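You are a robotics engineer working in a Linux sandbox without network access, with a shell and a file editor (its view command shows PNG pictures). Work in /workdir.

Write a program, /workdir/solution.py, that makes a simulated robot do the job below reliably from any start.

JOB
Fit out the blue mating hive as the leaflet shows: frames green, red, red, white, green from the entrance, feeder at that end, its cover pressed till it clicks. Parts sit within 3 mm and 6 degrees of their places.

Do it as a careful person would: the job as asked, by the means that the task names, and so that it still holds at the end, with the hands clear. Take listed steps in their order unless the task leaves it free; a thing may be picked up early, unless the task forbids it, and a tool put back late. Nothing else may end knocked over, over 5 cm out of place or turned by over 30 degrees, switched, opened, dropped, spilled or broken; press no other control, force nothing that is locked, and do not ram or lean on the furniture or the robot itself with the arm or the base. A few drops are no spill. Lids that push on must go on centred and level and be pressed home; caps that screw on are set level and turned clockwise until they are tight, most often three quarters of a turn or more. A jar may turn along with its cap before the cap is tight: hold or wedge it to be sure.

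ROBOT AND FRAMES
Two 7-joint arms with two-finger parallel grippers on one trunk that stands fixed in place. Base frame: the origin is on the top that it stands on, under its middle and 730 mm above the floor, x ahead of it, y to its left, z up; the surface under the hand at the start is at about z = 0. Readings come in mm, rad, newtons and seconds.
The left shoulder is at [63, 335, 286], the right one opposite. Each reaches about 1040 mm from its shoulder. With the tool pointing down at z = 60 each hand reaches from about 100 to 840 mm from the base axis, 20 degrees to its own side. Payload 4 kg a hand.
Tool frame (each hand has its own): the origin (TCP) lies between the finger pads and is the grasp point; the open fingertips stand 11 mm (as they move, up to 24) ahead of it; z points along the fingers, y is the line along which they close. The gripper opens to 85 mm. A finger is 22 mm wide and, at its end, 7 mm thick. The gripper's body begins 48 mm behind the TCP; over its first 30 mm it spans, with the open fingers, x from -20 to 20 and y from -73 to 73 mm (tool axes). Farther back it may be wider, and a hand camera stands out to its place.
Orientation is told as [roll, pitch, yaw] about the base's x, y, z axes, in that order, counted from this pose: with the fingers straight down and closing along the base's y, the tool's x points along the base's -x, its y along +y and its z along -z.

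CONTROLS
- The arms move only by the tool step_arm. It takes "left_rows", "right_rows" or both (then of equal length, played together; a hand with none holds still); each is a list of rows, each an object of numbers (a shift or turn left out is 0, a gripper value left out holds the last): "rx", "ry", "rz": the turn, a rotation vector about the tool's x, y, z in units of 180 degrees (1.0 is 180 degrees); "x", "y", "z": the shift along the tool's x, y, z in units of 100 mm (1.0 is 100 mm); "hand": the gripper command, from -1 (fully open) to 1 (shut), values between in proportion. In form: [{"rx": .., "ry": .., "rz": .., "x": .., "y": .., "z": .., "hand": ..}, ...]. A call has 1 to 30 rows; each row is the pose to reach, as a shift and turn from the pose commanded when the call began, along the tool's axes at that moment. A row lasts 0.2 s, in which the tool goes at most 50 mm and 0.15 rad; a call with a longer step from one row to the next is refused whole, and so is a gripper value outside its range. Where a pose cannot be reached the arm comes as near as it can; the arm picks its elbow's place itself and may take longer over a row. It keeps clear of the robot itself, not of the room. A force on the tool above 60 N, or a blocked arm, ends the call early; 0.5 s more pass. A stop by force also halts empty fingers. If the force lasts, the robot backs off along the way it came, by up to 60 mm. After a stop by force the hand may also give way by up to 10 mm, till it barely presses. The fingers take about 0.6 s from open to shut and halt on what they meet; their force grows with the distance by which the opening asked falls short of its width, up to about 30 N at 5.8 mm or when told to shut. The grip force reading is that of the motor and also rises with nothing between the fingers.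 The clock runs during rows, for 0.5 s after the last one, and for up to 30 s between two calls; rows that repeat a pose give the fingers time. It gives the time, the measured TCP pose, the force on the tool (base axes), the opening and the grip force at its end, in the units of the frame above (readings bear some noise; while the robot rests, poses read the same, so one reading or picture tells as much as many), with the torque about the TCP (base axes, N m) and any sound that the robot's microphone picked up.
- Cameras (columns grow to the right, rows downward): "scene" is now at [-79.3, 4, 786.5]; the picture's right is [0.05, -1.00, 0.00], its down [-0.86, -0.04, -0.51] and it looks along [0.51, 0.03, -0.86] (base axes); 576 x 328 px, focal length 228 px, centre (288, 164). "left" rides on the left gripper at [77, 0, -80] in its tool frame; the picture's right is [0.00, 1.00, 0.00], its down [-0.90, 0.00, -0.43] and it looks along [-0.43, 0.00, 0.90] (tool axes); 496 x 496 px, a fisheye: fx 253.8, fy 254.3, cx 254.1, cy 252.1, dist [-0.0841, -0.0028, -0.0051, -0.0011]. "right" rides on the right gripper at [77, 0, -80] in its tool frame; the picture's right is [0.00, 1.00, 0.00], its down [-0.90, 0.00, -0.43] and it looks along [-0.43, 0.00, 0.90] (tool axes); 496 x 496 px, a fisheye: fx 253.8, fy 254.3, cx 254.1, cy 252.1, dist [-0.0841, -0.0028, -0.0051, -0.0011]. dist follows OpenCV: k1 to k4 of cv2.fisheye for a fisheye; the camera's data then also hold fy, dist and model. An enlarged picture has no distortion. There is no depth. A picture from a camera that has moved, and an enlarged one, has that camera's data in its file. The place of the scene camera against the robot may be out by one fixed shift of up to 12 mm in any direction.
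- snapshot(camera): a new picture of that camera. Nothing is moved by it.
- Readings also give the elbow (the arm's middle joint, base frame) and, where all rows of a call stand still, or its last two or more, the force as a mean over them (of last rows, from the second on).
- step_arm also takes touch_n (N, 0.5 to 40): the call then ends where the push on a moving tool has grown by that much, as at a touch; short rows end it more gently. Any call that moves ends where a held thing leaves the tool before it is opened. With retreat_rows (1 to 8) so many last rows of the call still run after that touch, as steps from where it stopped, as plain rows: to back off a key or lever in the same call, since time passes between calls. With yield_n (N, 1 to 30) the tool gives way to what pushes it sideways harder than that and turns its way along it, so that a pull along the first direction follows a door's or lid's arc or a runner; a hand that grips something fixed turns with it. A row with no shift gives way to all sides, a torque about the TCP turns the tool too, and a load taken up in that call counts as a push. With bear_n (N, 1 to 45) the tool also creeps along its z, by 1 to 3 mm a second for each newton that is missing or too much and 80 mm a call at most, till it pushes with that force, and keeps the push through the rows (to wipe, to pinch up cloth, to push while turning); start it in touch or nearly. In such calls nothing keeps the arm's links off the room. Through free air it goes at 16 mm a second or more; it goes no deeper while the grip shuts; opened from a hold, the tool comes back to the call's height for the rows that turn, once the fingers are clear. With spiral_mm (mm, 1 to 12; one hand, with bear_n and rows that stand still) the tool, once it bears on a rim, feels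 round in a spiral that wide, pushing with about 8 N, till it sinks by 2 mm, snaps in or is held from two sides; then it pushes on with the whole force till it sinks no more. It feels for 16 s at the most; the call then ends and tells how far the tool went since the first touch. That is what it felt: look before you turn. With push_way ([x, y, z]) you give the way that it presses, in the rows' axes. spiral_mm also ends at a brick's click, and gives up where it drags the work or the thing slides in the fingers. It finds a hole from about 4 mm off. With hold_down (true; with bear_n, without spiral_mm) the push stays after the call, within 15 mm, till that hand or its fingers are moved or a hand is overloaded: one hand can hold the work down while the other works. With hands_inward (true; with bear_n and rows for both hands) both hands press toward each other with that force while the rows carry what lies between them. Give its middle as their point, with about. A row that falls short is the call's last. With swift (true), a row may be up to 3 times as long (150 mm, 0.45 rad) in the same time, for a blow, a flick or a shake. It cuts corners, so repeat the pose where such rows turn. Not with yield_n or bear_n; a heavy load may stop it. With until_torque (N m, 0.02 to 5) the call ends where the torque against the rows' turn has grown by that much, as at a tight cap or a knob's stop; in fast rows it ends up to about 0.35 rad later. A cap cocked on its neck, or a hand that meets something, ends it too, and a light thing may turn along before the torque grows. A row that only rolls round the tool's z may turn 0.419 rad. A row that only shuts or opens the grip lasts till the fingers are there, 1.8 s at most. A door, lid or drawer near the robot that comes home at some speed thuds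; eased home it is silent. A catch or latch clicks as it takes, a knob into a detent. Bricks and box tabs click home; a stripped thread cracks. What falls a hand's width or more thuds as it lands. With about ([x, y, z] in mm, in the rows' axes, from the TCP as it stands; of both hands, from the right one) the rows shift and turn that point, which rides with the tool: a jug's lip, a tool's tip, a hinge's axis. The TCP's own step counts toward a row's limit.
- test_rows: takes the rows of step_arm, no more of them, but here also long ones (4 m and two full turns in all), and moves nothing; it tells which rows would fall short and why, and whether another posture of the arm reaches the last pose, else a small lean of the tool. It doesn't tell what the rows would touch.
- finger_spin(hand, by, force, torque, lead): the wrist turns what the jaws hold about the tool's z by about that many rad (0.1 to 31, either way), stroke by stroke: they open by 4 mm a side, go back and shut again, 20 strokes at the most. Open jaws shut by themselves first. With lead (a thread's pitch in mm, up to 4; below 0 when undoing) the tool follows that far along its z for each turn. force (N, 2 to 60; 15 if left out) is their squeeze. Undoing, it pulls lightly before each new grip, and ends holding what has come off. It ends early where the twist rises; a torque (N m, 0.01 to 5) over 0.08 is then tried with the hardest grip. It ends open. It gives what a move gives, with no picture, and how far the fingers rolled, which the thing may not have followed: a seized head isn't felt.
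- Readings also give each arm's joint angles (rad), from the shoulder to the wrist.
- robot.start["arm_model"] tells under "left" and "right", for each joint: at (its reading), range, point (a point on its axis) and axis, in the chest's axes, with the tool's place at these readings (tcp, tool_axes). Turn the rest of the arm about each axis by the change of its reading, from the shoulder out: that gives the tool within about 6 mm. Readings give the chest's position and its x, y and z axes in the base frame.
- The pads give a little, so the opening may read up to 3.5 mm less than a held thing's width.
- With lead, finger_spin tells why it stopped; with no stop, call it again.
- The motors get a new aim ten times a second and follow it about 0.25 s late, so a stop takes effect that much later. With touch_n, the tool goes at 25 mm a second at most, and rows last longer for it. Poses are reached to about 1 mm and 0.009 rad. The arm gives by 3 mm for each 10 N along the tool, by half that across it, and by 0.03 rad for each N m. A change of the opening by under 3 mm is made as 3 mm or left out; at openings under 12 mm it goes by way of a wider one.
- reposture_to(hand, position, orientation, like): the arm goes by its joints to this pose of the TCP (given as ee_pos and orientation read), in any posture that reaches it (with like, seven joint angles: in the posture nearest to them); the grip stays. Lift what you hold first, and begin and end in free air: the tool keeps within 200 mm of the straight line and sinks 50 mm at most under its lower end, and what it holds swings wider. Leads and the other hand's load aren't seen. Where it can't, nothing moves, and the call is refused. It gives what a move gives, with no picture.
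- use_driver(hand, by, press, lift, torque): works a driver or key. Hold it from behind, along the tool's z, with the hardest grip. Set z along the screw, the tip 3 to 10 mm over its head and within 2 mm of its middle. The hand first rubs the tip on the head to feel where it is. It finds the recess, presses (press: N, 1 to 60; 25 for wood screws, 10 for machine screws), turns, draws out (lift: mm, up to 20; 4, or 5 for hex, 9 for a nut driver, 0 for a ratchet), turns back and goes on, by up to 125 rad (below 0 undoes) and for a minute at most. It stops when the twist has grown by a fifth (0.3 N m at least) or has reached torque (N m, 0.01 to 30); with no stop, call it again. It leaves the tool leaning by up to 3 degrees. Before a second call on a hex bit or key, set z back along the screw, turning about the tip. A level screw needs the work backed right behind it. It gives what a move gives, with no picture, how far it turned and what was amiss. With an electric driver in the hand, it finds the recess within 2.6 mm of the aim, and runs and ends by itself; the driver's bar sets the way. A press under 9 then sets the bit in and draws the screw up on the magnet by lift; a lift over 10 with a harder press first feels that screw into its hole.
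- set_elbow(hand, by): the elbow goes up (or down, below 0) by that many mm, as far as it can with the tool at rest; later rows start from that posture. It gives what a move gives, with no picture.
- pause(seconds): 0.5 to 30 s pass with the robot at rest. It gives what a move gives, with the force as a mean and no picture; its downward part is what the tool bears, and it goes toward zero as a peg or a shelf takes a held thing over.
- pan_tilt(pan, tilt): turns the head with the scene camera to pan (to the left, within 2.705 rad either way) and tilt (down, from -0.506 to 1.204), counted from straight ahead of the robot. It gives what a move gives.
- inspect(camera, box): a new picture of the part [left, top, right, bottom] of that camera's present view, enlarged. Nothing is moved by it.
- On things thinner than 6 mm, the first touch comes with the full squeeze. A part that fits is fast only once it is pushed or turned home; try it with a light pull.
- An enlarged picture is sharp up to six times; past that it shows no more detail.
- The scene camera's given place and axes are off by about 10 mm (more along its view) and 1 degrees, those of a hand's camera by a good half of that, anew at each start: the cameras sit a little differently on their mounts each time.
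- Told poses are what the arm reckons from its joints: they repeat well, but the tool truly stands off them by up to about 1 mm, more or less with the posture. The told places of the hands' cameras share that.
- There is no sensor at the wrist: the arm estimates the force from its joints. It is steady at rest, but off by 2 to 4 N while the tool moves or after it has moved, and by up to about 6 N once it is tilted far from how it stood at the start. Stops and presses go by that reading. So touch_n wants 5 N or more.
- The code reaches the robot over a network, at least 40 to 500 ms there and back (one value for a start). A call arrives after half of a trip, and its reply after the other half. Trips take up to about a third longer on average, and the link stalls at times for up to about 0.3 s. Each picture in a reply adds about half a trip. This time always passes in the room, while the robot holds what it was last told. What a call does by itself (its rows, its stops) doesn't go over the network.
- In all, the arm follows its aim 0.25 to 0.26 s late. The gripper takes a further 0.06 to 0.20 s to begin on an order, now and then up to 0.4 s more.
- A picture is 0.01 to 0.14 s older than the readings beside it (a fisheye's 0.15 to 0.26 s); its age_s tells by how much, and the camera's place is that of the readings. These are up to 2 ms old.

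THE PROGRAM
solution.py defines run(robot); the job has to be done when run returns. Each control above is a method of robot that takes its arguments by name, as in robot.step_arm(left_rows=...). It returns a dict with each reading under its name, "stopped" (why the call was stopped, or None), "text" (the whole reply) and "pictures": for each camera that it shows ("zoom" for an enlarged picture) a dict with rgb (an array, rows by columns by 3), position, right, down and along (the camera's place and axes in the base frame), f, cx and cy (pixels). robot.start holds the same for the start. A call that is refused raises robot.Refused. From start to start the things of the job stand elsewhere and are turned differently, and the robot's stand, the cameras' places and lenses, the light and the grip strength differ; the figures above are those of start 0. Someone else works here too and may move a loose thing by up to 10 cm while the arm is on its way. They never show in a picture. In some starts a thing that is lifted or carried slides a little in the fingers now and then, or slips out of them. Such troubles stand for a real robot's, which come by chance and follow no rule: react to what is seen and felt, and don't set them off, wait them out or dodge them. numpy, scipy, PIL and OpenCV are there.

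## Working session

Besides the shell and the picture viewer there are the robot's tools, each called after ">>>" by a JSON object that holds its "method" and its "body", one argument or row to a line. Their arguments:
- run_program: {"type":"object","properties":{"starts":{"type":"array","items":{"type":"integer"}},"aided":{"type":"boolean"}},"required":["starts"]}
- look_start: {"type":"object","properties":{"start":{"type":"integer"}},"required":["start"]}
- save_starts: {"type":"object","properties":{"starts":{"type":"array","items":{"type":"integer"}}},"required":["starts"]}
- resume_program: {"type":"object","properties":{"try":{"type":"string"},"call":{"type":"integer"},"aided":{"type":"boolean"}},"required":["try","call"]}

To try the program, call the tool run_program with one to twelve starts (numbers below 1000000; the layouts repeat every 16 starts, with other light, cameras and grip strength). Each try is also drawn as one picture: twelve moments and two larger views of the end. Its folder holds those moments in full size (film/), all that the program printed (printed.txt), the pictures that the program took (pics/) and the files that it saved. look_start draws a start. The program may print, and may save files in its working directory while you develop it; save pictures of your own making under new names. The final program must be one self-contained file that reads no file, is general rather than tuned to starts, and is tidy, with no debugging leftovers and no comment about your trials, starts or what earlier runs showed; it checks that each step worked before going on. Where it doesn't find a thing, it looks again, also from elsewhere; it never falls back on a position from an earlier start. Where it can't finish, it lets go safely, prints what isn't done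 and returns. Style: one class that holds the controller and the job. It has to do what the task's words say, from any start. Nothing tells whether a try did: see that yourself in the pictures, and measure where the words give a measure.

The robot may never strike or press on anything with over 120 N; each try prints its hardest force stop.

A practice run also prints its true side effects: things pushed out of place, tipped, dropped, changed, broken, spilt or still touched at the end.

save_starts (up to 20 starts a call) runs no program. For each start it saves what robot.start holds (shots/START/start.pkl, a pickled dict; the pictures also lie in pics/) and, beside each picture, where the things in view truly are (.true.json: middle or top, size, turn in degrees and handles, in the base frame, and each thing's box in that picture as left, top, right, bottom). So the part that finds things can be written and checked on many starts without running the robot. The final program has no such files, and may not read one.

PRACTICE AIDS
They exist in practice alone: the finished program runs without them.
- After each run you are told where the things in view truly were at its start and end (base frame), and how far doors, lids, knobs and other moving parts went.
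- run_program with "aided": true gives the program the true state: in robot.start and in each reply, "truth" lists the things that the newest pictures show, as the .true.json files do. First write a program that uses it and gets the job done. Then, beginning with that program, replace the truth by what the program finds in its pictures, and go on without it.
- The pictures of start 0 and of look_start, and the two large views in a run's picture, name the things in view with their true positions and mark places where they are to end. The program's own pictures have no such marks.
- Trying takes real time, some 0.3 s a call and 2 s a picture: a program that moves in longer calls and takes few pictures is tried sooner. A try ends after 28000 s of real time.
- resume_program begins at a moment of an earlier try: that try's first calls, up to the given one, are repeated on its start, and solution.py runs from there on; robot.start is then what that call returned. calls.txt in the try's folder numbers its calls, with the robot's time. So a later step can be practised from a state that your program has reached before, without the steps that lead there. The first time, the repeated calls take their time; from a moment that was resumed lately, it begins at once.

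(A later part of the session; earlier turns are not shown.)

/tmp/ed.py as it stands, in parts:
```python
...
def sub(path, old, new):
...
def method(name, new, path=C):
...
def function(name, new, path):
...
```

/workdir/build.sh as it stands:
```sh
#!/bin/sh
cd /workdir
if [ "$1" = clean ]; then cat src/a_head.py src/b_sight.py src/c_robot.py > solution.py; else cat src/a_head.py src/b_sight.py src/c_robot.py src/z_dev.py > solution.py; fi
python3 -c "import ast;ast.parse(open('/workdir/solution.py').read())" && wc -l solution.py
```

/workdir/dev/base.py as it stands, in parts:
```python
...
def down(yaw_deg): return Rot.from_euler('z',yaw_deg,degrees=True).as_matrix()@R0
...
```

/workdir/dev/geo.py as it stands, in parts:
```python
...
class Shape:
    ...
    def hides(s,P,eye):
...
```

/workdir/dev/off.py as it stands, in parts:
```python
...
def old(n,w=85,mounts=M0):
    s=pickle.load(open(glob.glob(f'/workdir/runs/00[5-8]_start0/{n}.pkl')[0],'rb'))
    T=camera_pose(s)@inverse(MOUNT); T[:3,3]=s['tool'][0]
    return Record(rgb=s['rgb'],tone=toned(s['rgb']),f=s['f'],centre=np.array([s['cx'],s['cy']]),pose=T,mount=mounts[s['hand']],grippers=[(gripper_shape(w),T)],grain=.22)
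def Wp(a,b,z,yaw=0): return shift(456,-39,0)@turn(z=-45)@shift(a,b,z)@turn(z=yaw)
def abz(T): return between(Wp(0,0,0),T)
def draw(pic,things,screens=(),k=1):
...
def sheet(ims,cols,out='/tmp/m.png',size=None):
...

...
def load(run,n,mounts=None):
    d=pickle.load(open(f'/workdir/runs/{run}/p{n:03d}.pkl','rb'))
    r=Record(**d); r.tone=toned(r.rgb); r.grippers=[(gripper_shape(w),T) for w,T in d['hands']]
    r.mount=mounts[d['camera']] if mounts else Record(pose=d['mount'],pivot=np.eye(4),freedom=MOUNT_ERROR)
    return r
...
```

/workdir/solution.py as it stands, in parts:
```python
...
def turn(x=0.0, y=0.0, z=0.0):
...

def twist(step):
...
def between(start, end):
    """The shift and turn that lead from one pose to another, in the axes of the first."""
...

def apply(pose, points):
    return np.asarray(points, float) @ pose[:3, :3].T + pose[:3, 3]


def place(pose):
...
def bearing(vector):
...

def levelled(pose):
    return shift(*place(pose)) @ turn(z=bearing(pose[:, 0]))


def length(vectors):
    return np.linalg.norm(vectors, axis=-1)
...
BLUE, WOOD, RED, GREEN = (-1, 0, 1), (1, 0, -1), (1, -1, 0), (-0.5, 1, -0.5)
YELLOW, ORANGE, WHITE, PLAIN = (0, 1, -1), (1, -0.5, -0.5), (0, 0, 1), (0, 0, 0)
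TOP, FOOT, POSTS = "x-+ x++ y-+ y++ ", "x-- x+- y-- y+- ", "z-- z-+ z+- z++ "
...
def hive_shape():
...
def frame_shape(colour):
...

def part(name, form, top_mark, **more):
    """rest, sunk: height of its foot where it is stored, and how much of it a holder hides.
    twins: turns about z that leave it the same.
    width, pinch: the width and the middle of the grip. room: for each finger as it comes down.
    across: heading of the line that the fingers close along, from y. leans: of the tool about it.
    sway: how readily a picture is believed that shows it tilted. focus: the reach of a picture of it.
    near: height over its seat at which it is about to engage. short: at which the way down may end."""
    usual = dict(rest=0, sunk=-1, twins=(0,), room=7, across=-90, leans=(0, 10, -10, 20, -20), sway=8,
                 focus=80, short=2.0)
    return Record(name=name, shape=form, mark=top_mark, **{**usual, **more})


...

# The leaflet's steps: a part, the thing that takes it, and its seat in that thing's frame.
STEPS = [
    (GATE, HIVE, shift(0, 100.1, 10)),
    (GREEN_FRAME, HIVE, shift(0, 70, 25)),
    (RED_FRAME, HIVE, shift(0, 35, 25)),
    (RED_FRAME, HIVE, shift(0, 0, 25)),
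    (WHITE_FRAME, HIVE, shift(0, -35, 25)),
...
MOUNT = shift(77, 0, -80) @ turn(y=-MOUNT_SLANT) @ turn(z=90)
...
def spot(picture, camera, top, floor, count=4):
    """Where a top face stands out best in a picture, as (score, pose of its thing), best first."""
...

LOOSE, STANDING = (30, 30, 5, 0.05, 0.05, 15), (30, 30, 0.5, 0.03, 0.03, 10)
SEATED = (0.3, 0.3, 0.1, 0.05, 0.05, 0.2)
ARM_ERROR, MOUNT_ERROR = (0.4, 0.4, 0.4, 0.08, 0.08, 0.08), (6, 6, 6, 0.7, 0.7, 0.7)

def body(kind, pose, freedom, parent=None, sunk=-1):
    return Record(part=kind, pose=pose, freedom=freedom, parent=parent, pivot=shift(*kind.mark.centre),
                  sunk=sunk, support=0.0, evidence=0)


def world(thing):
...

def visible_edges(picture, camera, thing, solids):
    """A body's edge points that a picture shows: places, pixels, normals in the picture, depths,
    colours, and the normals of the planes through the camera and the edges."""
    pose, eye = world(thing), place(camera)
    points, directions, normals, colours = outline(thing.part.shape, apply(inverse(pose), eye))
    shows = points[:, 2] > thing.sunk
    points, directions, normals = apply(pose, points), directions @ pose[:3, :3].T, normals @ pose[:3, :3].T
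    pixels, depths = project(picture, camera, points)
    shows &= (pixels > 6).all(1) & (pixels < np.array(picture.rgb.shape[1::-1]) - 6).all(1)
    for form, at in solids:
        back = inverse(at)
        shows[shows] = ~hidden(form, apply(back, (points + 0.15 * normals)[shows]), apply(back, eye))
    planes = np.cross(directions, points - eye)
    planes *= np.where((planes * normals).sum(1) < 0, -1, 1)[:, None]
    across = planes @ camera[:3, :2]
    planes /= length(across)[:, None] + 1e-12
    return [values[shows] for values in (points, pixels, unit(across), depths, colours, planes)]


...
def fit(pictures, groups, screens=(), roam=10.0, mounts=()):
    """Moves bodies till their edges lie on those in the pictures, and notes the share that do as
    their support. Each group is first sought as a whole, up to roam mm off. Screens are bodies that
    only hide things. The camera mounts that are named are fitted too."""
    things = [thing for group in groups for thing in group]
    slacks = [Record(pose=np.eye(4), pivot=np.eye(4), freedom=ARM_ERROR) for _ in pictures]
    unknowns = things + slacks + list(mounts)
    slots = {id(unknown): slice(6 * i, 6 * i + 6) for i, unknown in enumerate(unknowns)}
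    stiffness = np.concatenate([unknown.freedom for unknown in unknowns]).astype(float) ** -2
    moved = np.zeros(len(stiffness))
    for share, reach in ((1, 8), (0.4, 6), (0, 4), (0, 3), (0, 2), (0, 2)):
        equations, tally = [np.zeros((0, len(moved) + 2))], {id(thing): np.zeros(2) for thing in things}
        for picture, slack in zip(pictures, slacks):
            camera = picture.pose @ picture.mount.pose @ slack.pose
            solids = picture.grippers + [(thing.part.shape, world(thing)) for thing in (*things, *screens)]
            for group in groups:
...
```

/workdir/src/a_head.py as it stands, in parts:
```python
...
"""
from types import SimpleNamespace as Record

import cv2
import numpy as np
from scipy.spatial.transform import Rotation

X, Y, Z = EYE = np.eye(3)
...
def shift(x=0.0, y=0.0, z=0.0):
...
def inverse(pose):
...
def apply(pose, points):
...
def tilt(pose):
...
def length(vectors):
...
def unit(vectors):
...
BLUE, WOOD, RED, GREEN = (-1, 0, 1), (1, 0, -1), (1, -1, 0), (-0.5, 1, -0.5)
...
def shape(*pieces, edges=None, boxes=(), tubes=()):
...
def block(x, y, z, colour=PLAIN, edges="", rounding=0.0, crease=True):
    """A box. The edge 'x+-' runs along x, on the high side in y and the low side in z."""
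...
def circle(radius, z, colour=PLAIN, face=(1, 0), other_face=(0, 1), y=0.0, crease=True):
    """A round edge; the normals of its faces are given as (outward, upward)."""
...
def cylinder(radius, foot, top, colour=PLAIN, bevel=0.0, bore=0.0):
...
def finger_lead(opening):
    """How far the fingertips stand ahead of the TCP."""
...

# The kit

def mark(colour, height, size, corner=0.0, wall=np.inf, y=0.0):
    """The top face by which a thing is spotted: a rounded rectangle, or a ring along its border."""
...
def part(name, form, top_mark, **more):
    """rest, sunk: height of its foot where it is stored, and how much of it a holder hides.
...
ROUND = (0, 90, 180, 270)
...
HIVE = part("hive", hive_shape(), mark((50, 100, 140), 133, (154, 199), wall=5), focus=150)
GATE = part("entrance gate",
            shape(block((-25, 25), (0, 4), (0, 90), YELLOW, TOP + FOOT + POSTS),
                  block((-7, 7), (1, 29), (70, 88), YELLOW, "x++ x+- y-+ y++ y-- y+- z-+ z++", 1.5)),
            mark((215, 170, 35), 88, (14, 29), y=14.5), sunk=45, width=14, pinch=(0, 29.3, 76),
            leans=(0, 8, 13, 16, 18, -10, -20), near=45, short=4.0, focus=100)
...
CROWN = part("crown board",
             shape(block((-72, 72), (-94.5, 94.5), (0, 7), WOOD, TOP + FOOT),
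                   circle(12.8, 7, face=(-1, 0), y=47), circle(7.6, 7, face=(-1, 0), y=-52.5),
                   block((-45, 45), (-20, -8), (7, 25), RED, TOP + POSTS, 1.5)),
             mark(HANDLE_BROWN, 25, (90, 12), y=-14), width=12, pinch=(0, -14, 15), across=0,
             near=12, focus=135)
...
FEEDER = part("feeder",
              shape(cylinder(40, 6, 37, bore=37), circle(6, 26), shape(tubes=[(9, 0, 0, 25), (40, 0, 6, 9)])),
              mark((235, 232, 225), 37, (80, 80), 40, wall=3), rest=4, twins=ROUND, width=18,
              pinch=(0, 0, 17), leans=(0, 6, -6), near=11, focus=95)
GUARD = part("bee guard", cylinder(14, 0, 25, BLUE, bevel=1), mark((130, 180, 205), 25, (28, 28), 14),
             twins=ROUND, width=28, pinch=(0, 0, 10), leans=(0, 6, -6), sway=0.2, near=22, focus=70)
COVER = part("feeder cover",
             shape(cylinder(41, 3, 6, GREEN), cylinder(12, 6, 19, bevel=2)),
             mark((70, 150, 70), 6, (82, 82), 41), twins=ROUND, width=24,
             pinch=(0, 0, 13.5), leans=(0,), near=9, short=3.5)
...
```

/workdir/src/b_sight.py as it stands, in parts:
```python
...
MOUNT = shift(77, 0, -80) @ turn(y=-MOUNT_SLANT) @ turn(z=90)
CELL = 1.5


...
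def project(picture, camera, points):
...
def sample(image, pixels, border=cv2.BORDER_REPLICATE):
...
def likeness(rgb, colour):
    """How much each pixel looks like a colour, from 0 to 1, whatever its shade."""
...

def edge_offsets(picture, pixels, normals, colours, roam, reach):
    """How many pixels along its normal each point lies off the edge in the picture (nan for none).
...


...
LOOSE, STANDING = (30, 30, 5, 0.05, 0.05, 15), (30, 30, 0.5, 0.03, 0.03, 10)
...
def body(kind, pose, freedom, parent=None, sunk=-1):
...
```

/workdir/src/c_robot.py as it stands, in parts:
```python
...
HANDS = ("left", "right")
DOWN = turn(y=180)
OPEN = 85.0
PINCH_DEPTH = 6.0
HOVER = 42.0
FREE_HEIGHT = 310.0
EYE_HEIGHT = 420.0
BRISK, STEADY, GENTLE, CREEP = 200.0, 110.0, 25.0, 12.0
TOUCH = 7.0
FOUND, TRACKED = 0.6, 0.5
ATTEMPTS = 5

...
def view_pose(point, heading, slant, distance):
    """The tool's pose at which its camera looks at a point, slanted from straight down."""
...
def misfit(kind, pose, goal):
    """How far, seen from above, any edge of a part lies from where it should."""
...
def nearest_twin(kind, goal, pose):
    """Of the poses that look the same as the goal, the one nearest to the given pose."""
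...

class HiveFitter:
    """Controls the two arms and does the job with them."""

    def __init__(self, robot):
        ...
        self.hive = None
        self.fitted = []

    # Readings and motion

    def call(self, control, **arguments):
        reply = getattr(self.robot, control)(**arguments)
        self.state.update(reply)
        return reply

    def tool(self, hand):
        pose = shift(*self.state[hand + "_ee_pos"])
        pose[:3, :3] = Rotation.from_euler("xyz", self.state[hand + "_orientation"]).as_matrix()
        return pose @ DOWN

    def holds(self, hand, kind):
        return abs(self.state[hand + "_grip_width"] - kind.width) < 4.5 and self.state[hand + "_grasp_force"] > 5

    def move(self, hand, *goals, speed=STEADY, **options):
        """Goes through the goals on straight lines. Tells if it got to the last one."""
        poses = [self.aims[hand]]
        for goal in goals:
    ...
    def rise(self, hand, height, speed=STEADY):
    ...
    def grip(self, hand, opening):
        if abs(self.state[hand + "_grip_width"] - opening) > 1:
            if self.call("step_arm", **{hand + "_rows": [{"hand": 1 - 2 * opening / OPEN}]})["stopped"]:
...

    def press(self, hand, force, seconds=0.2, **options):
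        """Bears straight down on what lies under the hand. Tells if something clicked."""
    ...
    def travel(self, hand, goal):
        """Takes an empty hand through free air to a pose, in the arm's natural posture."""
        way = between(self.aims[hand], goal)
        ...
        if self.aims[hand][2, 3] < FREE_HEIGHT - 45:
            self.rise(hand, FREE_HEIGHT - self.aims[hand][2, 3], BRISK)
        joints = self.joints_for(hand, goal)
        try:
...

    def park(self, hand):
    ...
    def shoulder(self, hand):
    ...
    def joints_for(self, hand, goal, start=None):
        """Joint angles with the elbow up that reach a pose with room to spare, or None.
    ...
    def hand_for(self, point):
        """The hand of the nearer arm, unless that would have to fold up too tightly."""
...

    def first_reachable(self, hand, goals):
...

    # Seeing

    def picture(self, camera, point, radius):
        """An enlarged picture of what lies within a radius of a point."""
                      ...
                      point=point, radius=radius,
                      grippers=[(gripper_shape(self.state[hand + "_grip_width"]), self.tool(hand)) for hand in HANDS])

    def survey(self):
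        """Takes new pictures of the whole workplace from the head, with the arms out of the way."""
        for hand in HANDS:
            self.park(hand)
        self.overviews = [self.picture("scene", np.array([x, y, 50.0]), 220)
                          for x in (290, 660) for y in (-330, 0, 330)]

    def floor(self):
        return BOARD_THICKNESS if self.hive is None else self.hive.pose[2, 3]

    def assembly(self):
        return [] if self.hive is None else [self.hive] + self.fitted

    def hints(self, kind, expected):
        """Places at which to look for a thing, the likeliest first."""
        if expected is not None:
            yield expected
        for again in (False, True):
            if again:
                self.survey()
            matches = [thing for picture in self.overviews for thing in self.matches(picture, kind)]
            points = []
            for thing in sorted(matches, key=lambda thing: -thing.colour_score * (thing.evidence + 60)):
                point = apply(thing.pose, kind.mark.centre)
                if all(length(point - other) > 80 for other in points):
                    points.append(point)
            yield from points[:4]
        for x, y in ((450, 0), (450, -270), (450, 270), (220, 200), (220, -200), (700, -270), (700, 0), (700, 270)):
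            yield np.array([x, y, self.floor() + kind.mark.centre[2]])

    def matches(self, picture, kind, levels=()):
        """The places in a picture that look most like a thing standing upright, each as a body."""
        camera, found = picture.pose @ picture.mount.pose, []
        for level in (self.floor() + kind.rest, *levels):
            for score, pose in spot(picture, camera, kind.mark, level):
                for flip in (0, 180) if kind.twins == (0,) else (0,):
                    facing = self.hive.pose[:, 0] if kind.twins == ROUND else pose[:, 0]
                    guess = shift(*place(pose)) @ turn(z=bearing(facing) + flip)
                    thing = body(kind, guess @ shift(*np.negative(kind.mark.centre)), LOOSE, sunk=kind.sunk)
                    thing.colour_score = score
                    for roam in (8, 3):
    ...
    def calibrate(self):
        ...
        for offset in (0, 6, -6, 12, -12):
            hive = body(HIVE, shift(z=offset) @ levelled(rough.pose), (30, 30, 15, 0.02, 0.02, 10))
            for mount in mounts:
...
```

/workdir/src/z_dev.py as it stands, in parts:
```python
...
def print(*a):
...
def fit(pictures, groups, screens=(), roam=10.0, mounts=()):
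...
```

View /tmp/m.png

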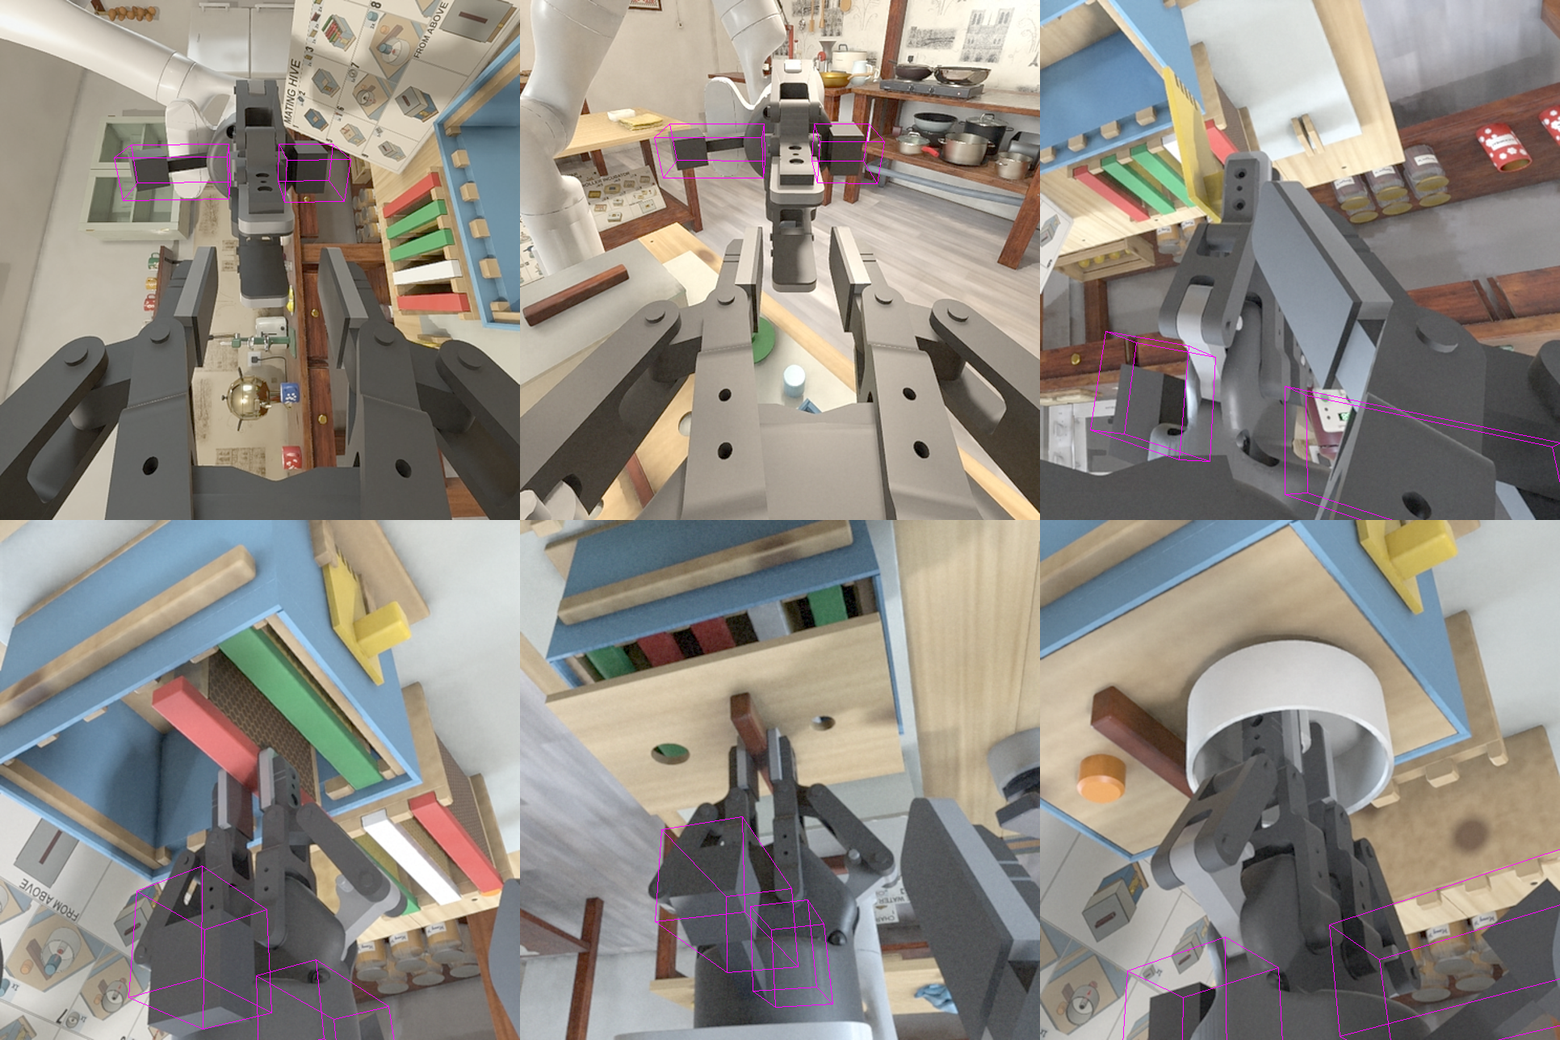

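```bash
cd /workdir && cp -r src src_v12 && python3 - <<'E'
exec(open('/tmp/ed.py').read())
s=open(A).read()
s=s.replace('''from types import SimpleNamespace as Record

import cv2
import numpy as np
from scipy.spatial.transform import Rotation
''','''from itertools import combinations, product
from types import SimpleNamespace as Record

import cv2
import numpy as np
from scipy.ndimage import gaussian_filter, map_coordinates
from scipy.spatial.transform import Rotation
''')
open(A,'w').write(s)
function('gripper_shape','''
def gripper_shape(opening, margin=0.0):
    tip, pad = finger_lead(opening), opening / 2
    pieces = [block((-21, 21), (-70, 70), (-80, -55)), block((-66, 100), (-19, 19), (-118, -73))]
    for side in (-1, 1):
        pieces += [block((-11, 11), (side * pad, side * (pad + 7.5)), (tip - 38, tip)),
                   block((-11.5, 11.5), (side * (pad + 3), side * (pad + 15)), (-55, tip - 13)),
                   block((-20, 20), (side * min(pad, 15), side * (pad / 2 + 51)), (-55, tip - 44))]
    return shape(boxes=[(low - margin, high + margin) for piece in pieces for low, high in piece.boxes],
                 tubes=[(46, 0, -300, -72), (85, 0, -200, -165)])
''',A)
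sub(A,'''# The kit
''','''def skin(form, spacing=5.0):
    """Points all over a shape's solids."""
    def ticks(low, high):
        return np.linspace(low, high, int((high - low) / spacing) + 2)

    points = [circle(radius, z).edges[:, :3] for radius, _, foot, top in form.tubes for z in ticks(foot, top)]
    for low, high in form.boxes:
        grid = np.stack(np.meshgrid(*map(ticks, low, high)), -1).reshape(-1, 3)
        points.append(grid[((grid == low) | (grid == high)).any(1)])
    return np.vstack(points)


def inside(solids, points, margin=0.5):
    """Which points lie in any of the shapes, each given with its pose, or within a margin of them."""
    result = np.zeros(len(points), bool)
    for form, pose in solids:
        x, y, z = apply(inverse(pose), points).T.copy()
        for low, high in form.boxes:
            centre, half = (low + high) / 2, (high - low) / 2 + margin
            result |= (abs(x - centre[0]) < half[0]) & (abs(y - centre[1]) < half[1]) & (abs(z - centre[2]) < half[2])
        for radius, bore, foot, top in form.tubes:
            out = np.hypot(x, y)
            result |= (out > bore - margin) & (out < radius + margin) & (z > foot - margin) & (z < top + margin)
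    return result


# The kit
''')
sub(B,'''def edge_offsets(''','''def colour_field(pictures, colour, corner, size):
    """How much each voxel of a box stands out from those around it by a colour, in all the pictures."""
    grid = corner + VOXEL * np.moveaxis(np.indices(np.rint(np.divide(size, VOXEL)).astype(int)), 0, -1)
    looks = []
    for picture in pictures:
        pixels = project(picture, picture.pose @ picture.mount.pose, grid.reshape(len(grid), -1, 3))[0]
        looks.append(sample(likeness(picture.rgb, colour), pixels, cv2.BORDER_CONSTANT).reshape(grid.shape[:3]))
    agreed = sum(one * other for one, other in combinations(looks, 2))
    return gaussian_filter(agreed, 0.8) - gaussian_filter(agreed, 4)


def attitudes(pictures, kind, point, solids, count=60):
    """Unlike poses near a point, turned any way, in which a part best fills what has its colour."""
    corner = np.array([point[0] - 180, point[1] - 180, -5])
    field = colour_field(pictures, kind.mark.colour, corner, (360, 360, 260))
    random = np.random.default_rng(0)
    edges = kind.shape.edges
    edges = edges[(edges[:, 14:] == edges[edges[:, 2].argmax(), 14:]).all(1)]
    edges = edges[random.permutation(len(edges))[:60]]
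    probes = edges[:, :3] + unit(edges[:, 6:9] + edges[:, 9:12]) * (edges[:, 12:13] - 1.5)
    centre = probes.mean(0)
    probes -= centre

    def scores(turns, places):
        points = probes @ turns.as_matrix().transpose(0, 2, 1) + places[:, None]
        return map_coordinates(field, ((points - corner) / VOXEL).T, order=1).mean(0)

    voxels = np.argwhere(field > np.percentile(field, 99.5))
    voxels = voxels[~inside(solids, corner + VOXEL * voxels, 2)]
    if not len(voxels):
        return []
    odds = np.maximum(field[tuple(voxels.T)].astype(float), 1e-6) ** 4
    turns = Rotation.from_quat(random.normal(size=(8000, 4)))
    places = corner + VOXEL * random.choice(voxels, len(turns), p=odds / odds.sum())
    places -= turns.apply(random.choice(probes, len(turns)))
    best = scores(turns, places)
    for stride in np.geomspace(10, 0.7, 60):
        nudges = stride * random.normal(size=(2, len(turns), 3)) * random.random((len(turns), 1))
        new_turns = Rotation.from_rotvec(nudges[0] / length(probes).max()) * turns
        better = scores(new_turns, places + nudges[1])
        gains = (better > best)[:, None]
        best = np.maximum(best, better)
        keep = np.argsort(-best)[:max(int(0.93 * len(best)), 800)]
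        turns = Rotation.from_quat(np.where(gains, new_turns.as_quat(), turns.as_quat())[keep])
        places, best = (places + gains * nudges[1])[keep], best[keep]
    poses, axes = [], slice(2 if kind.twins == ROUND else 1, 3)
    for rotation, at in zip(turns.as_matrix(), places):
        pose = shift(*at - rotation @ centre)
        pose[:3, :3] = rotation
        if len(poses) < count and all(length(apply(other, centre) - at) > 10
                                      or length((other - pose)[:3, axes].T).max() > 0.2 for other in poses):
            poses.append(pose)
    return poses


def edge_offsets(''')
sub(B,"CELL = 1.5\n","CELL, VOXEL = 1.5, 2.5\n")
sub(A,'''GUARD = part("bee guard", cylinder(14, 0, 25, BLUE, bevel=1), mark(''','''GUARD = part("bee guard", shape(cylinder(14, 0, 25, BLUE, bevel=1), circle(11, 0, face=(-1, 0), other_face=(0, -1))), mark(''')
E
cat > dev/l1.py <<'E'
exec(open('/workdir/dev/off.py').read())
cases=[('012_start33',(362,366,368),GUARD),('012_start30',(330,334,336),FEEDER),('012_start34',(280,284,286),CROWN),('012_start33',(362,366,368),COVER),('012_start33',(362,366,368),GATE),('012_start33',(362,366,368),FEEDER)]
ims=[]
hive=body(HIVE,Wp(30.1,-40.15,12),STANDING)
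for run,ns,kind in cases:
    pics=[load(run,n) for n in ns]; t0=time.time()
    poses=attitudes(pics,kind,pics[0].point,[(HIVE.shape,hive.pose)]); t1=time.time()
    things=[body(kind,p,(20,20,20,20,20,.01 if kind.twins==ROUND else 20)) for p in poses]
    for i,t in enumerate(things):
        t.i=i
        for roam in (8,3): fit(pics,[[t]],[hive],roam=roam)
    things.sort(key=lambda t:-t.evidence)
    print(run,kind.name,len(poses),'%.1f %.1f'%(t1-t0,time.time()-t1))
    for t in things[:4]: print('   ',t.i,'%.2f'%t.support,t.evidence,abz(t.pose)[:3],'tilt %.0f'%tilt(t.pose),t.pose[:3,2])
    ims.append(draw(pics[1],things[:1],[hive]))
sheet(ims,3)
E
python3 dev/l1.py
```

```text
012_start33 bee guard 60 1.2 1.9
    0 0.00 0.0 [-21.49  49.46 133.26] tilt 95 [-0.69  0.71 -0.09]
    1 0.00 0.0 [-76.28 153.76   9.63] tilt 12 [-0.14 -0.16  0.98]
    2 0.00 0.0 [-76.81 149.7   37.97] tilt 172 [ 0.14  0.03 -0.99]
    3 0.00 0.0 [-75.76 146.    38.5 ] tilt 163 [ 0.19  0.23 -0.95]
012_start30 feeder 60 1.4 7.3
    1 1.00 519.0 [395.63 -89.08  17.29] tilt 0 [ 0. -0.  1.]
    13 1.00 518.0 [395.61 -89.08  17.29] tilt 0 [ 0. -0.  1.]
    21 0.84 350.0 [396.84 -91.36  18.73] tilt 4 [0.02 0.07 1.  ]
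    0 0.98 250.0 [395.69 -89.21  61.41] tilt 180 [ 0. -0. -1.]
012_start34 crown board 60 1.1 2.2
    0 0.00 0.0 [ -2.76  -2.39 114.34] tilt 93 [-0.33 -0.94 -0.05]
    1 0.00 0.0 [  6.22  -8.43 119.99] tilt 111 [-0.6  -0.72 -0.36]
    2 0.00 0.0 [  6.17 -12.29 125.2 ] tilt 124 [-0.49  0.68 -0.55]
    3 0.00 0.0 [-21.7  -50.11 169.24] tilt 118 [-0.7   0.54 -0.47]
012_start33 feeder cover 60 1.1 2.2
    0 0.00 0.0 [-197.8   107.35   46.57] tilt 41 [-0.31 -0.57  0.76]
    1 0.00 0.0 [-198.01  108.5    50.87] tilt 56 [-0.4  -0.73  0.56]
    2 0.00 0.0 [-210.05  119.94   15.42] tilt 35 [-0.03 -0.58  0.82]
    3 0.00 0.0 [-197.89  109.68   52.47] tilt 69 [-0.49 -0.79  0.36]
012_start33 entrance gate 60 1.2 2.3
    0 0.00 0.0 [-19.    20.25 141.9 ] tilt 117 [ 0.88 -0.17 -0.45]
    1 0.00 0.0 [35.13 85.31 28.8 ] tilt 23 [-0.21  0.34  0.92]
    2 0.00 0.0 [-37.53  43.88 141.13] tilt 117 [ 0.75 -0.48 -0.46]
    3 0.00 0.0 [63.52 89.41 37.94] tilt 45 [-0.56  0.44  0.71]
012_start33 feeder 60 1.2 2.3
    0 0.00 0.0 [ 29.41   8.39 139.6 ] tilt 2 [0.01 0.03 1.  ]
    1 0.00 0.0 [ 29.25  10.69 210.76] tilt 178 [-0.02 -0.03 -1.  ]
    2 0.00 0.0 [ 21.45  -3.24 178.16] tilt 136 [ 0.68  0.12 -0.72]
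    3 0.00 0.0 [ 38.89  12.66 138.52] tilt 21 [-0.31  0.17  0.94]
```

```bash
cd /workdir && python3 - <<'E'
exec(open('/tmp/ed.py').read())
function('gripper_shape','''
def gripper_shape(opening, margin=0.0):
    tip, pad = finger_lead(opening), opening / 2
    pieces = [block((-21, 21), (-70, 70), (-80, -55))]
    for side in (-1, 1):
        pieces += [block((-11, 11), (side * pad, side * (pad + 7.5)), (tip - 38, tip)),
                   block((-11.5, 11.5), (side * (pad + 3), side * (pad + 15)), (-55, tip - 13)),
                   block((-20, 20), (side * min(pad, 15), side * (pad / 2 + 51)), (-55, tip - 44))]
    return shape(boxes=[(low - margin, high + margin) for piece in pieces for low, high in piece.boxes],
                 tubes=[(46, 0, -300, -72)])


def hand_shape(opening):
    """The gripper with its cameras and the wrist."""
    return shape(gripper_shape(opening), block((-66, 100), (-19, 19), (-118, -73)), tubes=[(85, 0, -200, -165)])
''',A)
E
sed -i 's/gripper_shape(w),T) for w,T/gripper_shape(w,1.5),T) for w,T/' dev/off.py; python3 dev/l1.py
```

```text
012_start33 bee guard 60 1.1 4.1
    30 0.97 187.0 [-69.63 161.61  25.68] tilt 89 [-0.96 -0.29  0.02]
    41 0.97 186.0 [-69.62 161.62  25.56] tilt 89 [-0.96 -0.28  0.02]
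    7 0.96 185.0 [-69.62 161.62  25.53] tilt 89 [-0.96 -0.28  0.02]
    13 0.97 185.0 [-69.63 161.61  25.64] tilt 89 [-0.96 -0.28  0.02]
012_start30 feeder 60 1.2 5.9
    1 1.00 519.0 [395.63 -89.08  17.29] tilt 0 [ 0. -0.  1.]
    13 1.00 518.0 [395.61 -89.08  17.29] tilt 0 [ 0. -0.  1.]
    21 0.84 350.0 [396.84 -91.36  18.73] tilt 4 [0.02 0.07 1.  ]
    0 0.98 250.0 [395.69 -89.21  61.41] tilt 180 [ 0. -0. -1.]
012_start34 crown board 60 1.0 5.0
    48 0.38 -46.0 [  2.57  -2.71 124.33] tilt 121 [-0.14  0.85 -0.51]
    36 0.37 -52.0 [  0.72  -9.8  128.5 ] tilt 120 [-0.02  0.87 -0.5 ]
    52 0.35 -55.0 [  8.48  -9.12 116.63] tilt 119 [-0.67 -0.57 -0.48]
    27 0.37 -61.0 [-22.25 -38.81 169.88] tilt 112 [-0.06  0.92 -0.38]
012_start33 feeder cover 60 1.1 5.5
    2 0.93 319.0 [-205.09  115.6    12.29] tilt 0 [-0. -0.  1.]
    22 0.93 319.0 [-205.11  115.6    12.22] tilt 0 [-0. -0.  1.]
    29 0.93 319.0 [-205.11  115.61   12.23] tilt 0 [-0. -0.  1.]
    59 0.93 319.0 [-205.12  115.6    12.19] tilt 0 [-0. -0.  1.]
012_start33 entrance gate 60 1.1 6.0
    35 0.52 9.0 [-45.45  55.54 104.57] tilt 94 [ 0.77 -0.63 -0.06]
    59 0.51 7.0 [ 10.91  67.15 112.04] tilt 157 [ 0.39  0.05 -0.92]
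    55 0.45 -32.0 [72.5  92.43 33.12] tilt 35 [-0.58  0.07  0.81]
    2 0.45 -33.0 [-37.18  53.13 136.73] tilt 119 [ 0.71 -0.51 -0.49]
012_start33 feeder 60 1.2 6.4
    3 0.97 465.0 [ 29.61   9.04 138.58] tilt 0 [-0. -0.  1.]
    6 0.97 465.0 [ 29.6    9.04 138.6 ] tilt 0 [-0. -0.  1.]
    7 0.97 465.0 [ 29.58   9.01 138.64] tilt 0 [ 0. -0.  1.]
    0 0.97 464.0 [ 29.62   9.03 138.61] tilt 0 [-0. -0.  1.]
```

View /tmp/m.png

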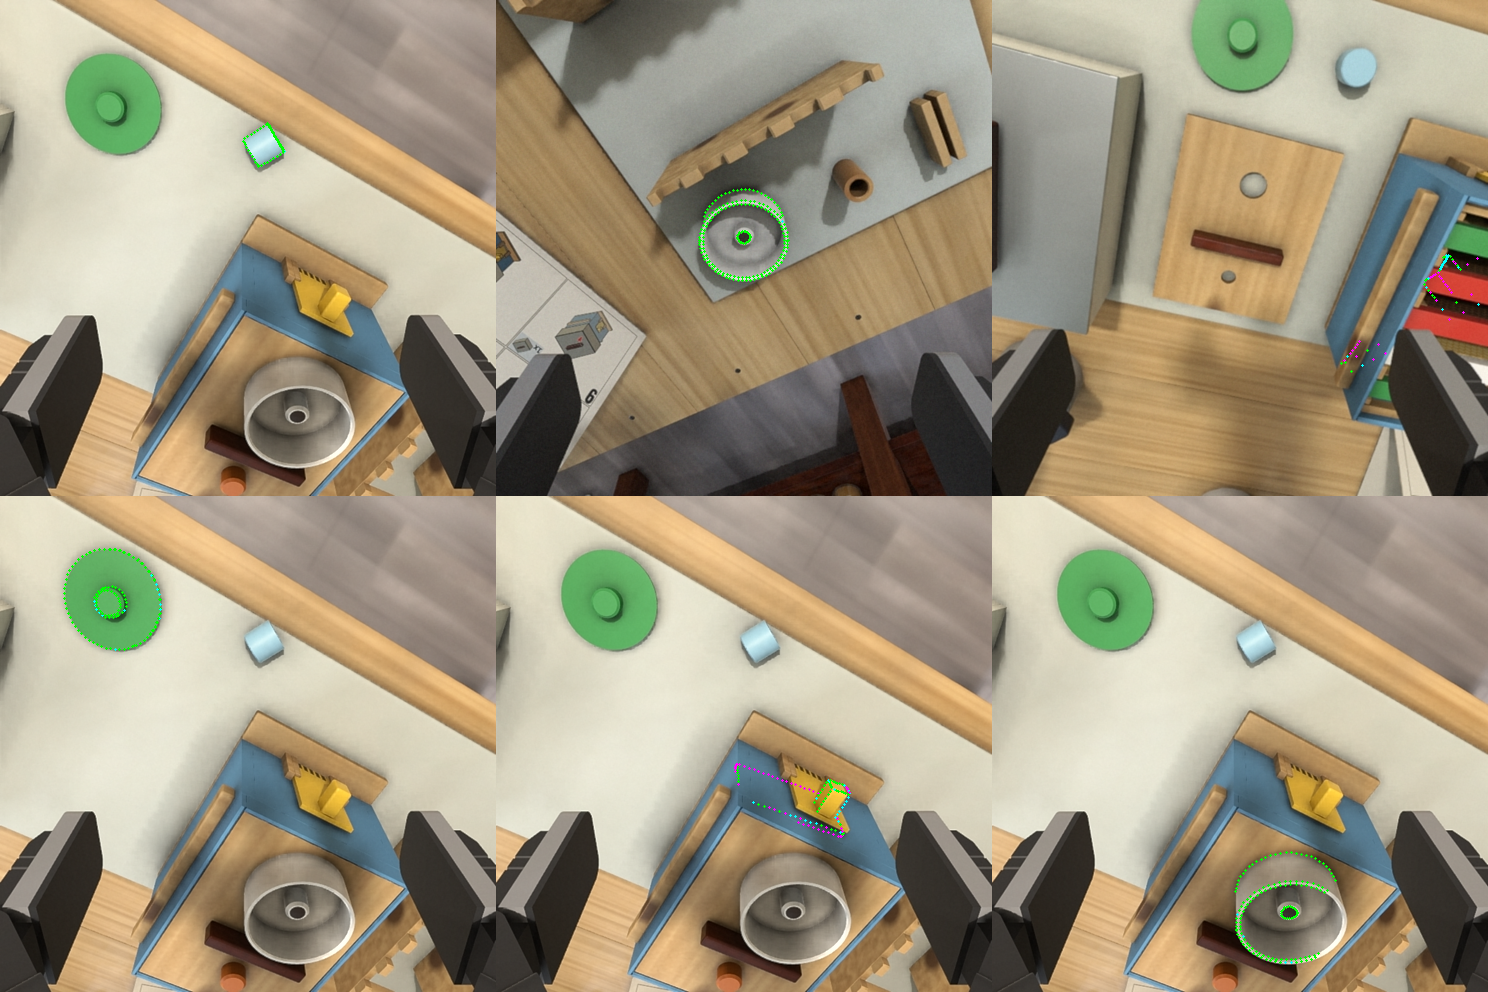

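```bash
cd /workdir && python3 - <<'E'
exec(open('/tmp/ed.py').read())
s=open(A).read()
i=s.index('def part(name'); j=s.index("# The leaflet's steps")
s=s[:i]+'''def pinch(width, at, leans, room=7.0):
    """A way to grip a part. at: a pose between the pads, with y across them and z toward the hand.
    leans: of the hand about that y. room: for each finger as it comes in."""
    return Record(width=width, at=at, leans=leans, room=room)


def fan(widest, step=15):
    return tuple(range(-widest, widest + 1, step))


def part(name, form, top_mark, *pinches, **more):
    """pinches: the first is the one to fit it with; the others serve to pick it up when it has fallen.
    rest, sunk: height of its foot where it is stored, and how much of it the holder there hides.
    twins: turns about z that leave it the same.
    sway: how readily a picture is believed that shows it tilted. focus: the reach of a picture of it.
    near: height over its seat at which it is about to engage. short: at which the way down may end.
    standoff: how far it keeps from its seat along y till then."""
    usual = dict(rest=0, sunk=-1, holder=shape(), twins=(0,), sway=8, focus=80, short=2.0, standoff=0)
    return Record(name=name, shape=form, mark=top_mark, pinches=pinches, **{**usual, **more})


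def frame(name, colour, key):
    rack = shape(*(block((side * 59, side * 69), (-28, 28), (-7, 100)) for side in (-1, 1)))
    return part(f"{name} frame", frame_shape(key), mark(colour, 100, (144, 18)),
                pinch(18, shift(z=97), fan(40, 10), room=3.5),
                pinch(10, shift(71, 0, 95) @ turn(x=90), fan(180, 30)),
                rest=7, sunk=89, holder=rack, twins=(0, 180), near=23, short=5.5, focus=125)


BOARD_THICKNESS = 12.0
ROUND = tuple(range(0, 360, 30))
CROSSWISE = turn(z=-90)
HANDLE_BROWN = (110, 45, 32)
HIVE = part("hive", hive_shape(), mark((50, 100, 140), 133, (154, 199), wall=5), focus=150)
HIVE_BULK = block((-77, 77), (-99.5, 99.5), (0, 133))
GATE = part("entrance gate",
            shape(block((-25, 25), (0, 4), (0, 90), YELLOW, TOP + FOOT + POSTS),
                  block((-7, 7), (1, 29), (70, 88), YELLOW, "x++ x+- y-+ y++ y-- y+- z-+ z++", 1.5)),
            mark((215, 170, 35), 88, (14, 29), y=14.5),
            pinch(14, shift(0, 29.3, 79) @ CROSSWISE, (0, 8, 13, 16, 18, -10, -20, -30, -40, -50)),
            pinch(50, shift(0, 2, 38) @ CROSSWISE, range(60, 181, 15)),
            pinch(50, shift(0, 6.5, 38) @ CROSSWISE, range(-180, -59, 15)),
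            sunk=45, holder=block((-30, 30), (-7, 11), (0, 45)), near=45, short=7.0, standoff=8, focus=100)
GREEN_FRAME = frame("green", (70, 150, 70), GREEN)
RED_FRAME = frame("red", (210, 60, 50), RED)
WHITE_FRAME = frame("white", (240, 240, 235), WHITE)
CROWN = part("crown board",
             shape(block((-72, 72), (-94.5, 94.5), (0, 7), WOOD, TOP + FOOT),
                   circle(12.8, 7, face=(-1, 0), y=47), circle(7.6, 7, face=(-1, 0), y=-52.5),
                   block((-45, 45), (-20, -8), (7, 25), RED, TOP + POSTS, 1.5)),
             mark(HANDLE_BROWN, 25, (90, 12), y=-14),
             pinch(12, shift(0, -14, 16), fan(40, 10)), near=12, focus=135)
CAGE = part("queen cage", shape(cylinder(11, 50, 64, ORANGE, bevel=2), cylinder(6.5, 0, 50, ORANGE)),
            mark((235, 120, 45), 64, (22, 22), 11),
            pinch(22, shift(z=57.7) @ CROSSWISE, fan(12, 6)),
            pinch(13, shift(z=22), range(60, 181, 15)),
            rest=3, sunk=49.5, holder=shape(tubes=[(11, 7, -3, 47)]), twins=ROUND, sway=1, near=55)
FEEDER = part("feeder",
              shape(cylinder(40, 6, 37, bore=37), circle(6, 26), shape(tubes=[(9, 0, 0, 25), (40, 0, 6, 9)])),
              mark((235, 232, 225), 37, (80, 80), 40, wall=3),
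              pinch(18, shift(z=17) @ CROSSWISE, fan(12, 6)),
              rest=4, twins=ROUND, near=11, focus=95)
GUARD = part("bee guard",
             shape(cylinder(14, 0, 25, BLUE, bevel=1), circle(11, 0, face=(-1, 0), other_face=(0, -1))),
             mark((130, 180, 205), 25, (28, 28), 14),
             pinch(28, shift(z=12) @ CROSSWISE, fan(12, 6)),
             pinch(28, shift(z=8), range(75, 181, 15)),
             twins=ROUND, sway=0.2, near=22, focus=70)
COVER = part("feeder cover", shape(cylinder(41, 3, 6, GREEN), cylinder(12, 6, 19, bevel=2)),
             mark((70, 150, 70), 6, (82, 82), 41),
             pinch(24, shift(z=13.5) @ CROSSWISE, (0,)), twins=ROUND, near=9, short=3.5)
ROOF = part("roof",
            shape(block((-86, 86), (-108.5, 108.5), (82, 83), PLAIN, TOP),
                  block((-85, 85), (-107.5, 107.5), (0, 82), PLAIN, FOOT + POSTS),
                  block((-10, 10), (-60, 60), (83, 104), RED, TOP + POSTS, 2)),
            mark(HANDLE_BROWN, 104, (20, 120)),
            pinch(20, shift(z=91.5) @ CROSSWISE, fan(20, 10)), twins=(0, 180), near=30, focus=170)

'''+s[j:]
open(A,'w').write(s)

sub(B,'''    field = colour_field(pictures, kind.mark.colour, corner, (360, 360, 260))
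''','''    field = colour_field(pictures, kind.mark.colour, corner, (360, 360, 260))
    voxels = np.argwhere(field > 0.01)
    field[tuple(voxels[inside(solids, corner + VOXEL * voxels, 6)].T)] = 0
''')
sub(B,'''    voxels = np.argwhere(field > np.percentile(field, 99.5))
    voxels = voxels[~inside(solids, corner + VOXEL * voxels, 2)]
    if not len(voxels):
        return []
    odds = np.maximum(field[tuple(voxels.T)].astype(float), 1e-6) ** 4
''','''    odds = field[tuple(voxels.T)].astype(float) ** 4
    if not odds.any():
        return []
''')
sub(B,'''LOOSE, STANDING = (30, 30, 5, 0.05, 0.05, 15), (30, 30, 0.5, 0.03, 0.03, 10)
SEATED = (0.3, 0.3, 0.1, 0.05, 0.05, 0.2)
''','''TUMBLED, UPRIGHT = (20, 20, 20, 20, 20, 20), (30, 30, 5, 0.05, 0.05, 15)
STANDING, SEATED = (30, 30, 0.5, 0.03, 0.03, 10), (0.3, 0.3, 0.1, 0.05, 0.05, 0.2)
''')
sub(B,'''    return Record(part=kind, pose=pose, freedom''','''    freedom = (*freedom[:5], 0.01 if kind.twins == ROUND else freedom[5])
    return Record(part=kind, pose=pose, freedom''')
sub(B,'''def visible_edges(''','''def middle(thing):
    return apply(world(thing), thing.part.mark.centre)


def solids_of(things):
    return [(thing.part.shape, world(thing)) for thing in things]


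def visible_edges(''')
sub(B,'''picture.grippers + [(thing.part.shape, world(thing)) for thing in (*things, *screens)]''','''picture.grippers + solids_of(things) + list(screens)''')
sub(B,'''Screens are bodies that
    only hide things.''','''Screens are solids that
    hide things.''')
E
cat > /tmp/new_c.py <<'E'
exec(open('/tmp/ed.py').read())
s=open(C).read()
head=s[:s.index('    # Seeing')]
pic=s[s.index('    def picture('):s.index('    def survey(')]
pic=pic.replace('middle','aim').replace('''grippers=[(gripper_shape(self.state[hand + "_grip_width"]), self.tool(hand)) for hand in HANDS])''','''grippers=[(gripper_shape(self.opening(hand), 1.5), self.tool(hand)) for hand in HANDS])''')
rest='''    def survey(self):
        """Takes new pictures of the whole workplace from the head, with the arms out of the way."""
        for hand in HANDS:
            self.park(hand)
        self.overviews = [self.picture("scene", np.array([x, y, 50.0]), 220)
                          for x in (290, 660) for y in (-330, 0, 330)]

    def views(self, hand, point, radius, wishes, height=EYE_HEIGHT):
        """Pictures of a point with a hand's camera, each from as near as the arm gets to a wished
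        direction: so far round from the shoulder's side, and so far from straight above."""
        def direction(aside, slant):
            return (turn(z=aside) @ turn(y=slant))[:3, 2]

        facing = bearing(self.shoulder(hand) - point)
        options, pictures = list(product(range(-150, 181, 30), (10, 22, 34))), []
        self.grip(hand, OPEN)
        for wish in wishes:
            for option in sorted(options, key=lambda option: length(direction(*option) - direction(*wish))):
                aside, slant = option
                view = view_pose(point, facing + aside, slant, (height - point[2]) / np.cos(np.radians(slant)))
                if self.joints_for(hand, view) is not None:
                    self.travel(hand, view)
                    pictures.append(self.picture(hand, point, radius))
                    options = [other for other in options if length(direction(*other) - direction(*option)) > 0.25]
                    break
        return pictures

    def floor(self):
        return BOARD_THICKNESS if self.hive is None else self.hive.pose[2, 3]

    def assembly(self):
        return [] if self.hive is None else [self.hive] + self.fitted

    def scenery(self):
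        """All that is known to stand about, but for the part being worked on, as shapes with poses."""
        return solids_of(self.assembly() + self.stock) + self.holders

    def matches(self, picture, kind, levels=()):
        """The places in a picture that look most like a thing standing upright, as bodies, best first."""
        camera, found = picture.pose @ picture.mount.pose, []
        for level in (self.floor() + kind.rest, *levels):
            for score, pose in spot(picture, camera, kind.mark, level):
                for flip in (0, 180) if kind.twins == (0,) else (0,):
                    facing = self.hive.pose[:, 0] if kind.twins == ROUND else pose[:, 0]
                    guess = shift(*place(pose)) @ turn(z=bearing(facing) + flip)
                    thing = body(kind, guess @ shift(*np.negative(kind.mark.centre)), UPRIGHT, sunk=kind.sunk)
                    for roam in (8, 3):
                        fit([picture], [[thing]], solids_of(self.assembly()), roam=roam)
                    thing.merit = score * (thing.evidence + 60)
                    found.append(thing)
        return sorted(filter(self.is_new, found), key=lambda thing: -thing.merit)

    def is_new(self, thing):
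        return not any(other.part is thing.part and length(middle(other) - middle(thing)) < 15
                       for other in self.fitted + self.stock)

    def hints(self, kind, expected):
        """Places at which to look for a thing, the likeliest first."""
        if expected is not None:
            yield expected
        for again in (False, True):
            if again:
                self.survey()
            matches = [thing for picture in self.overviews for thing in self.matches(picture, kind)]
            points = []
            for thing in sorted(matches, key=lambda thing: -thing.merit):
                if all(length(middle(thing) - other) > 80 for other in points):
                    points.append(middle(thing))
            yield from points[:4]
        for x, y in ((450, 0), (450, -270), (450, 270), (220, 200), (220, -200), (700, -270), (700, 0), (700, 270)):
            yield np.array([x, y, self.floor() + kind.mark.centre[2]])

    def sightings(self, kind, expected=None, fallen=False):
        """Looks at one place after another. Yields the hand, its pictures and what may be the thing."""
        tried = []
        for point in self.hints(kind, expected):
            if any(length((point - other)[:2]) < 80 for other in tried):
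                continue
            tried.append(point)
            hand = self.hand_for(point)
            self.make_way(hand, point)
            if fallen:
                pictures = self.views(hand, np.r_[point[:2], 70], 190, ((0, 22), (120, 22), (-120, 22)))
            else:
                pictures = self.views(hand, point, kind.focus / 2 + 110, ((0, 10),))
            if not pictures:
                continue
            hinted = point[2] - kind.mark.centre[2]
            levels = [hinted] if abs(hinted - self.floor() - kind.rest) > 15 else []
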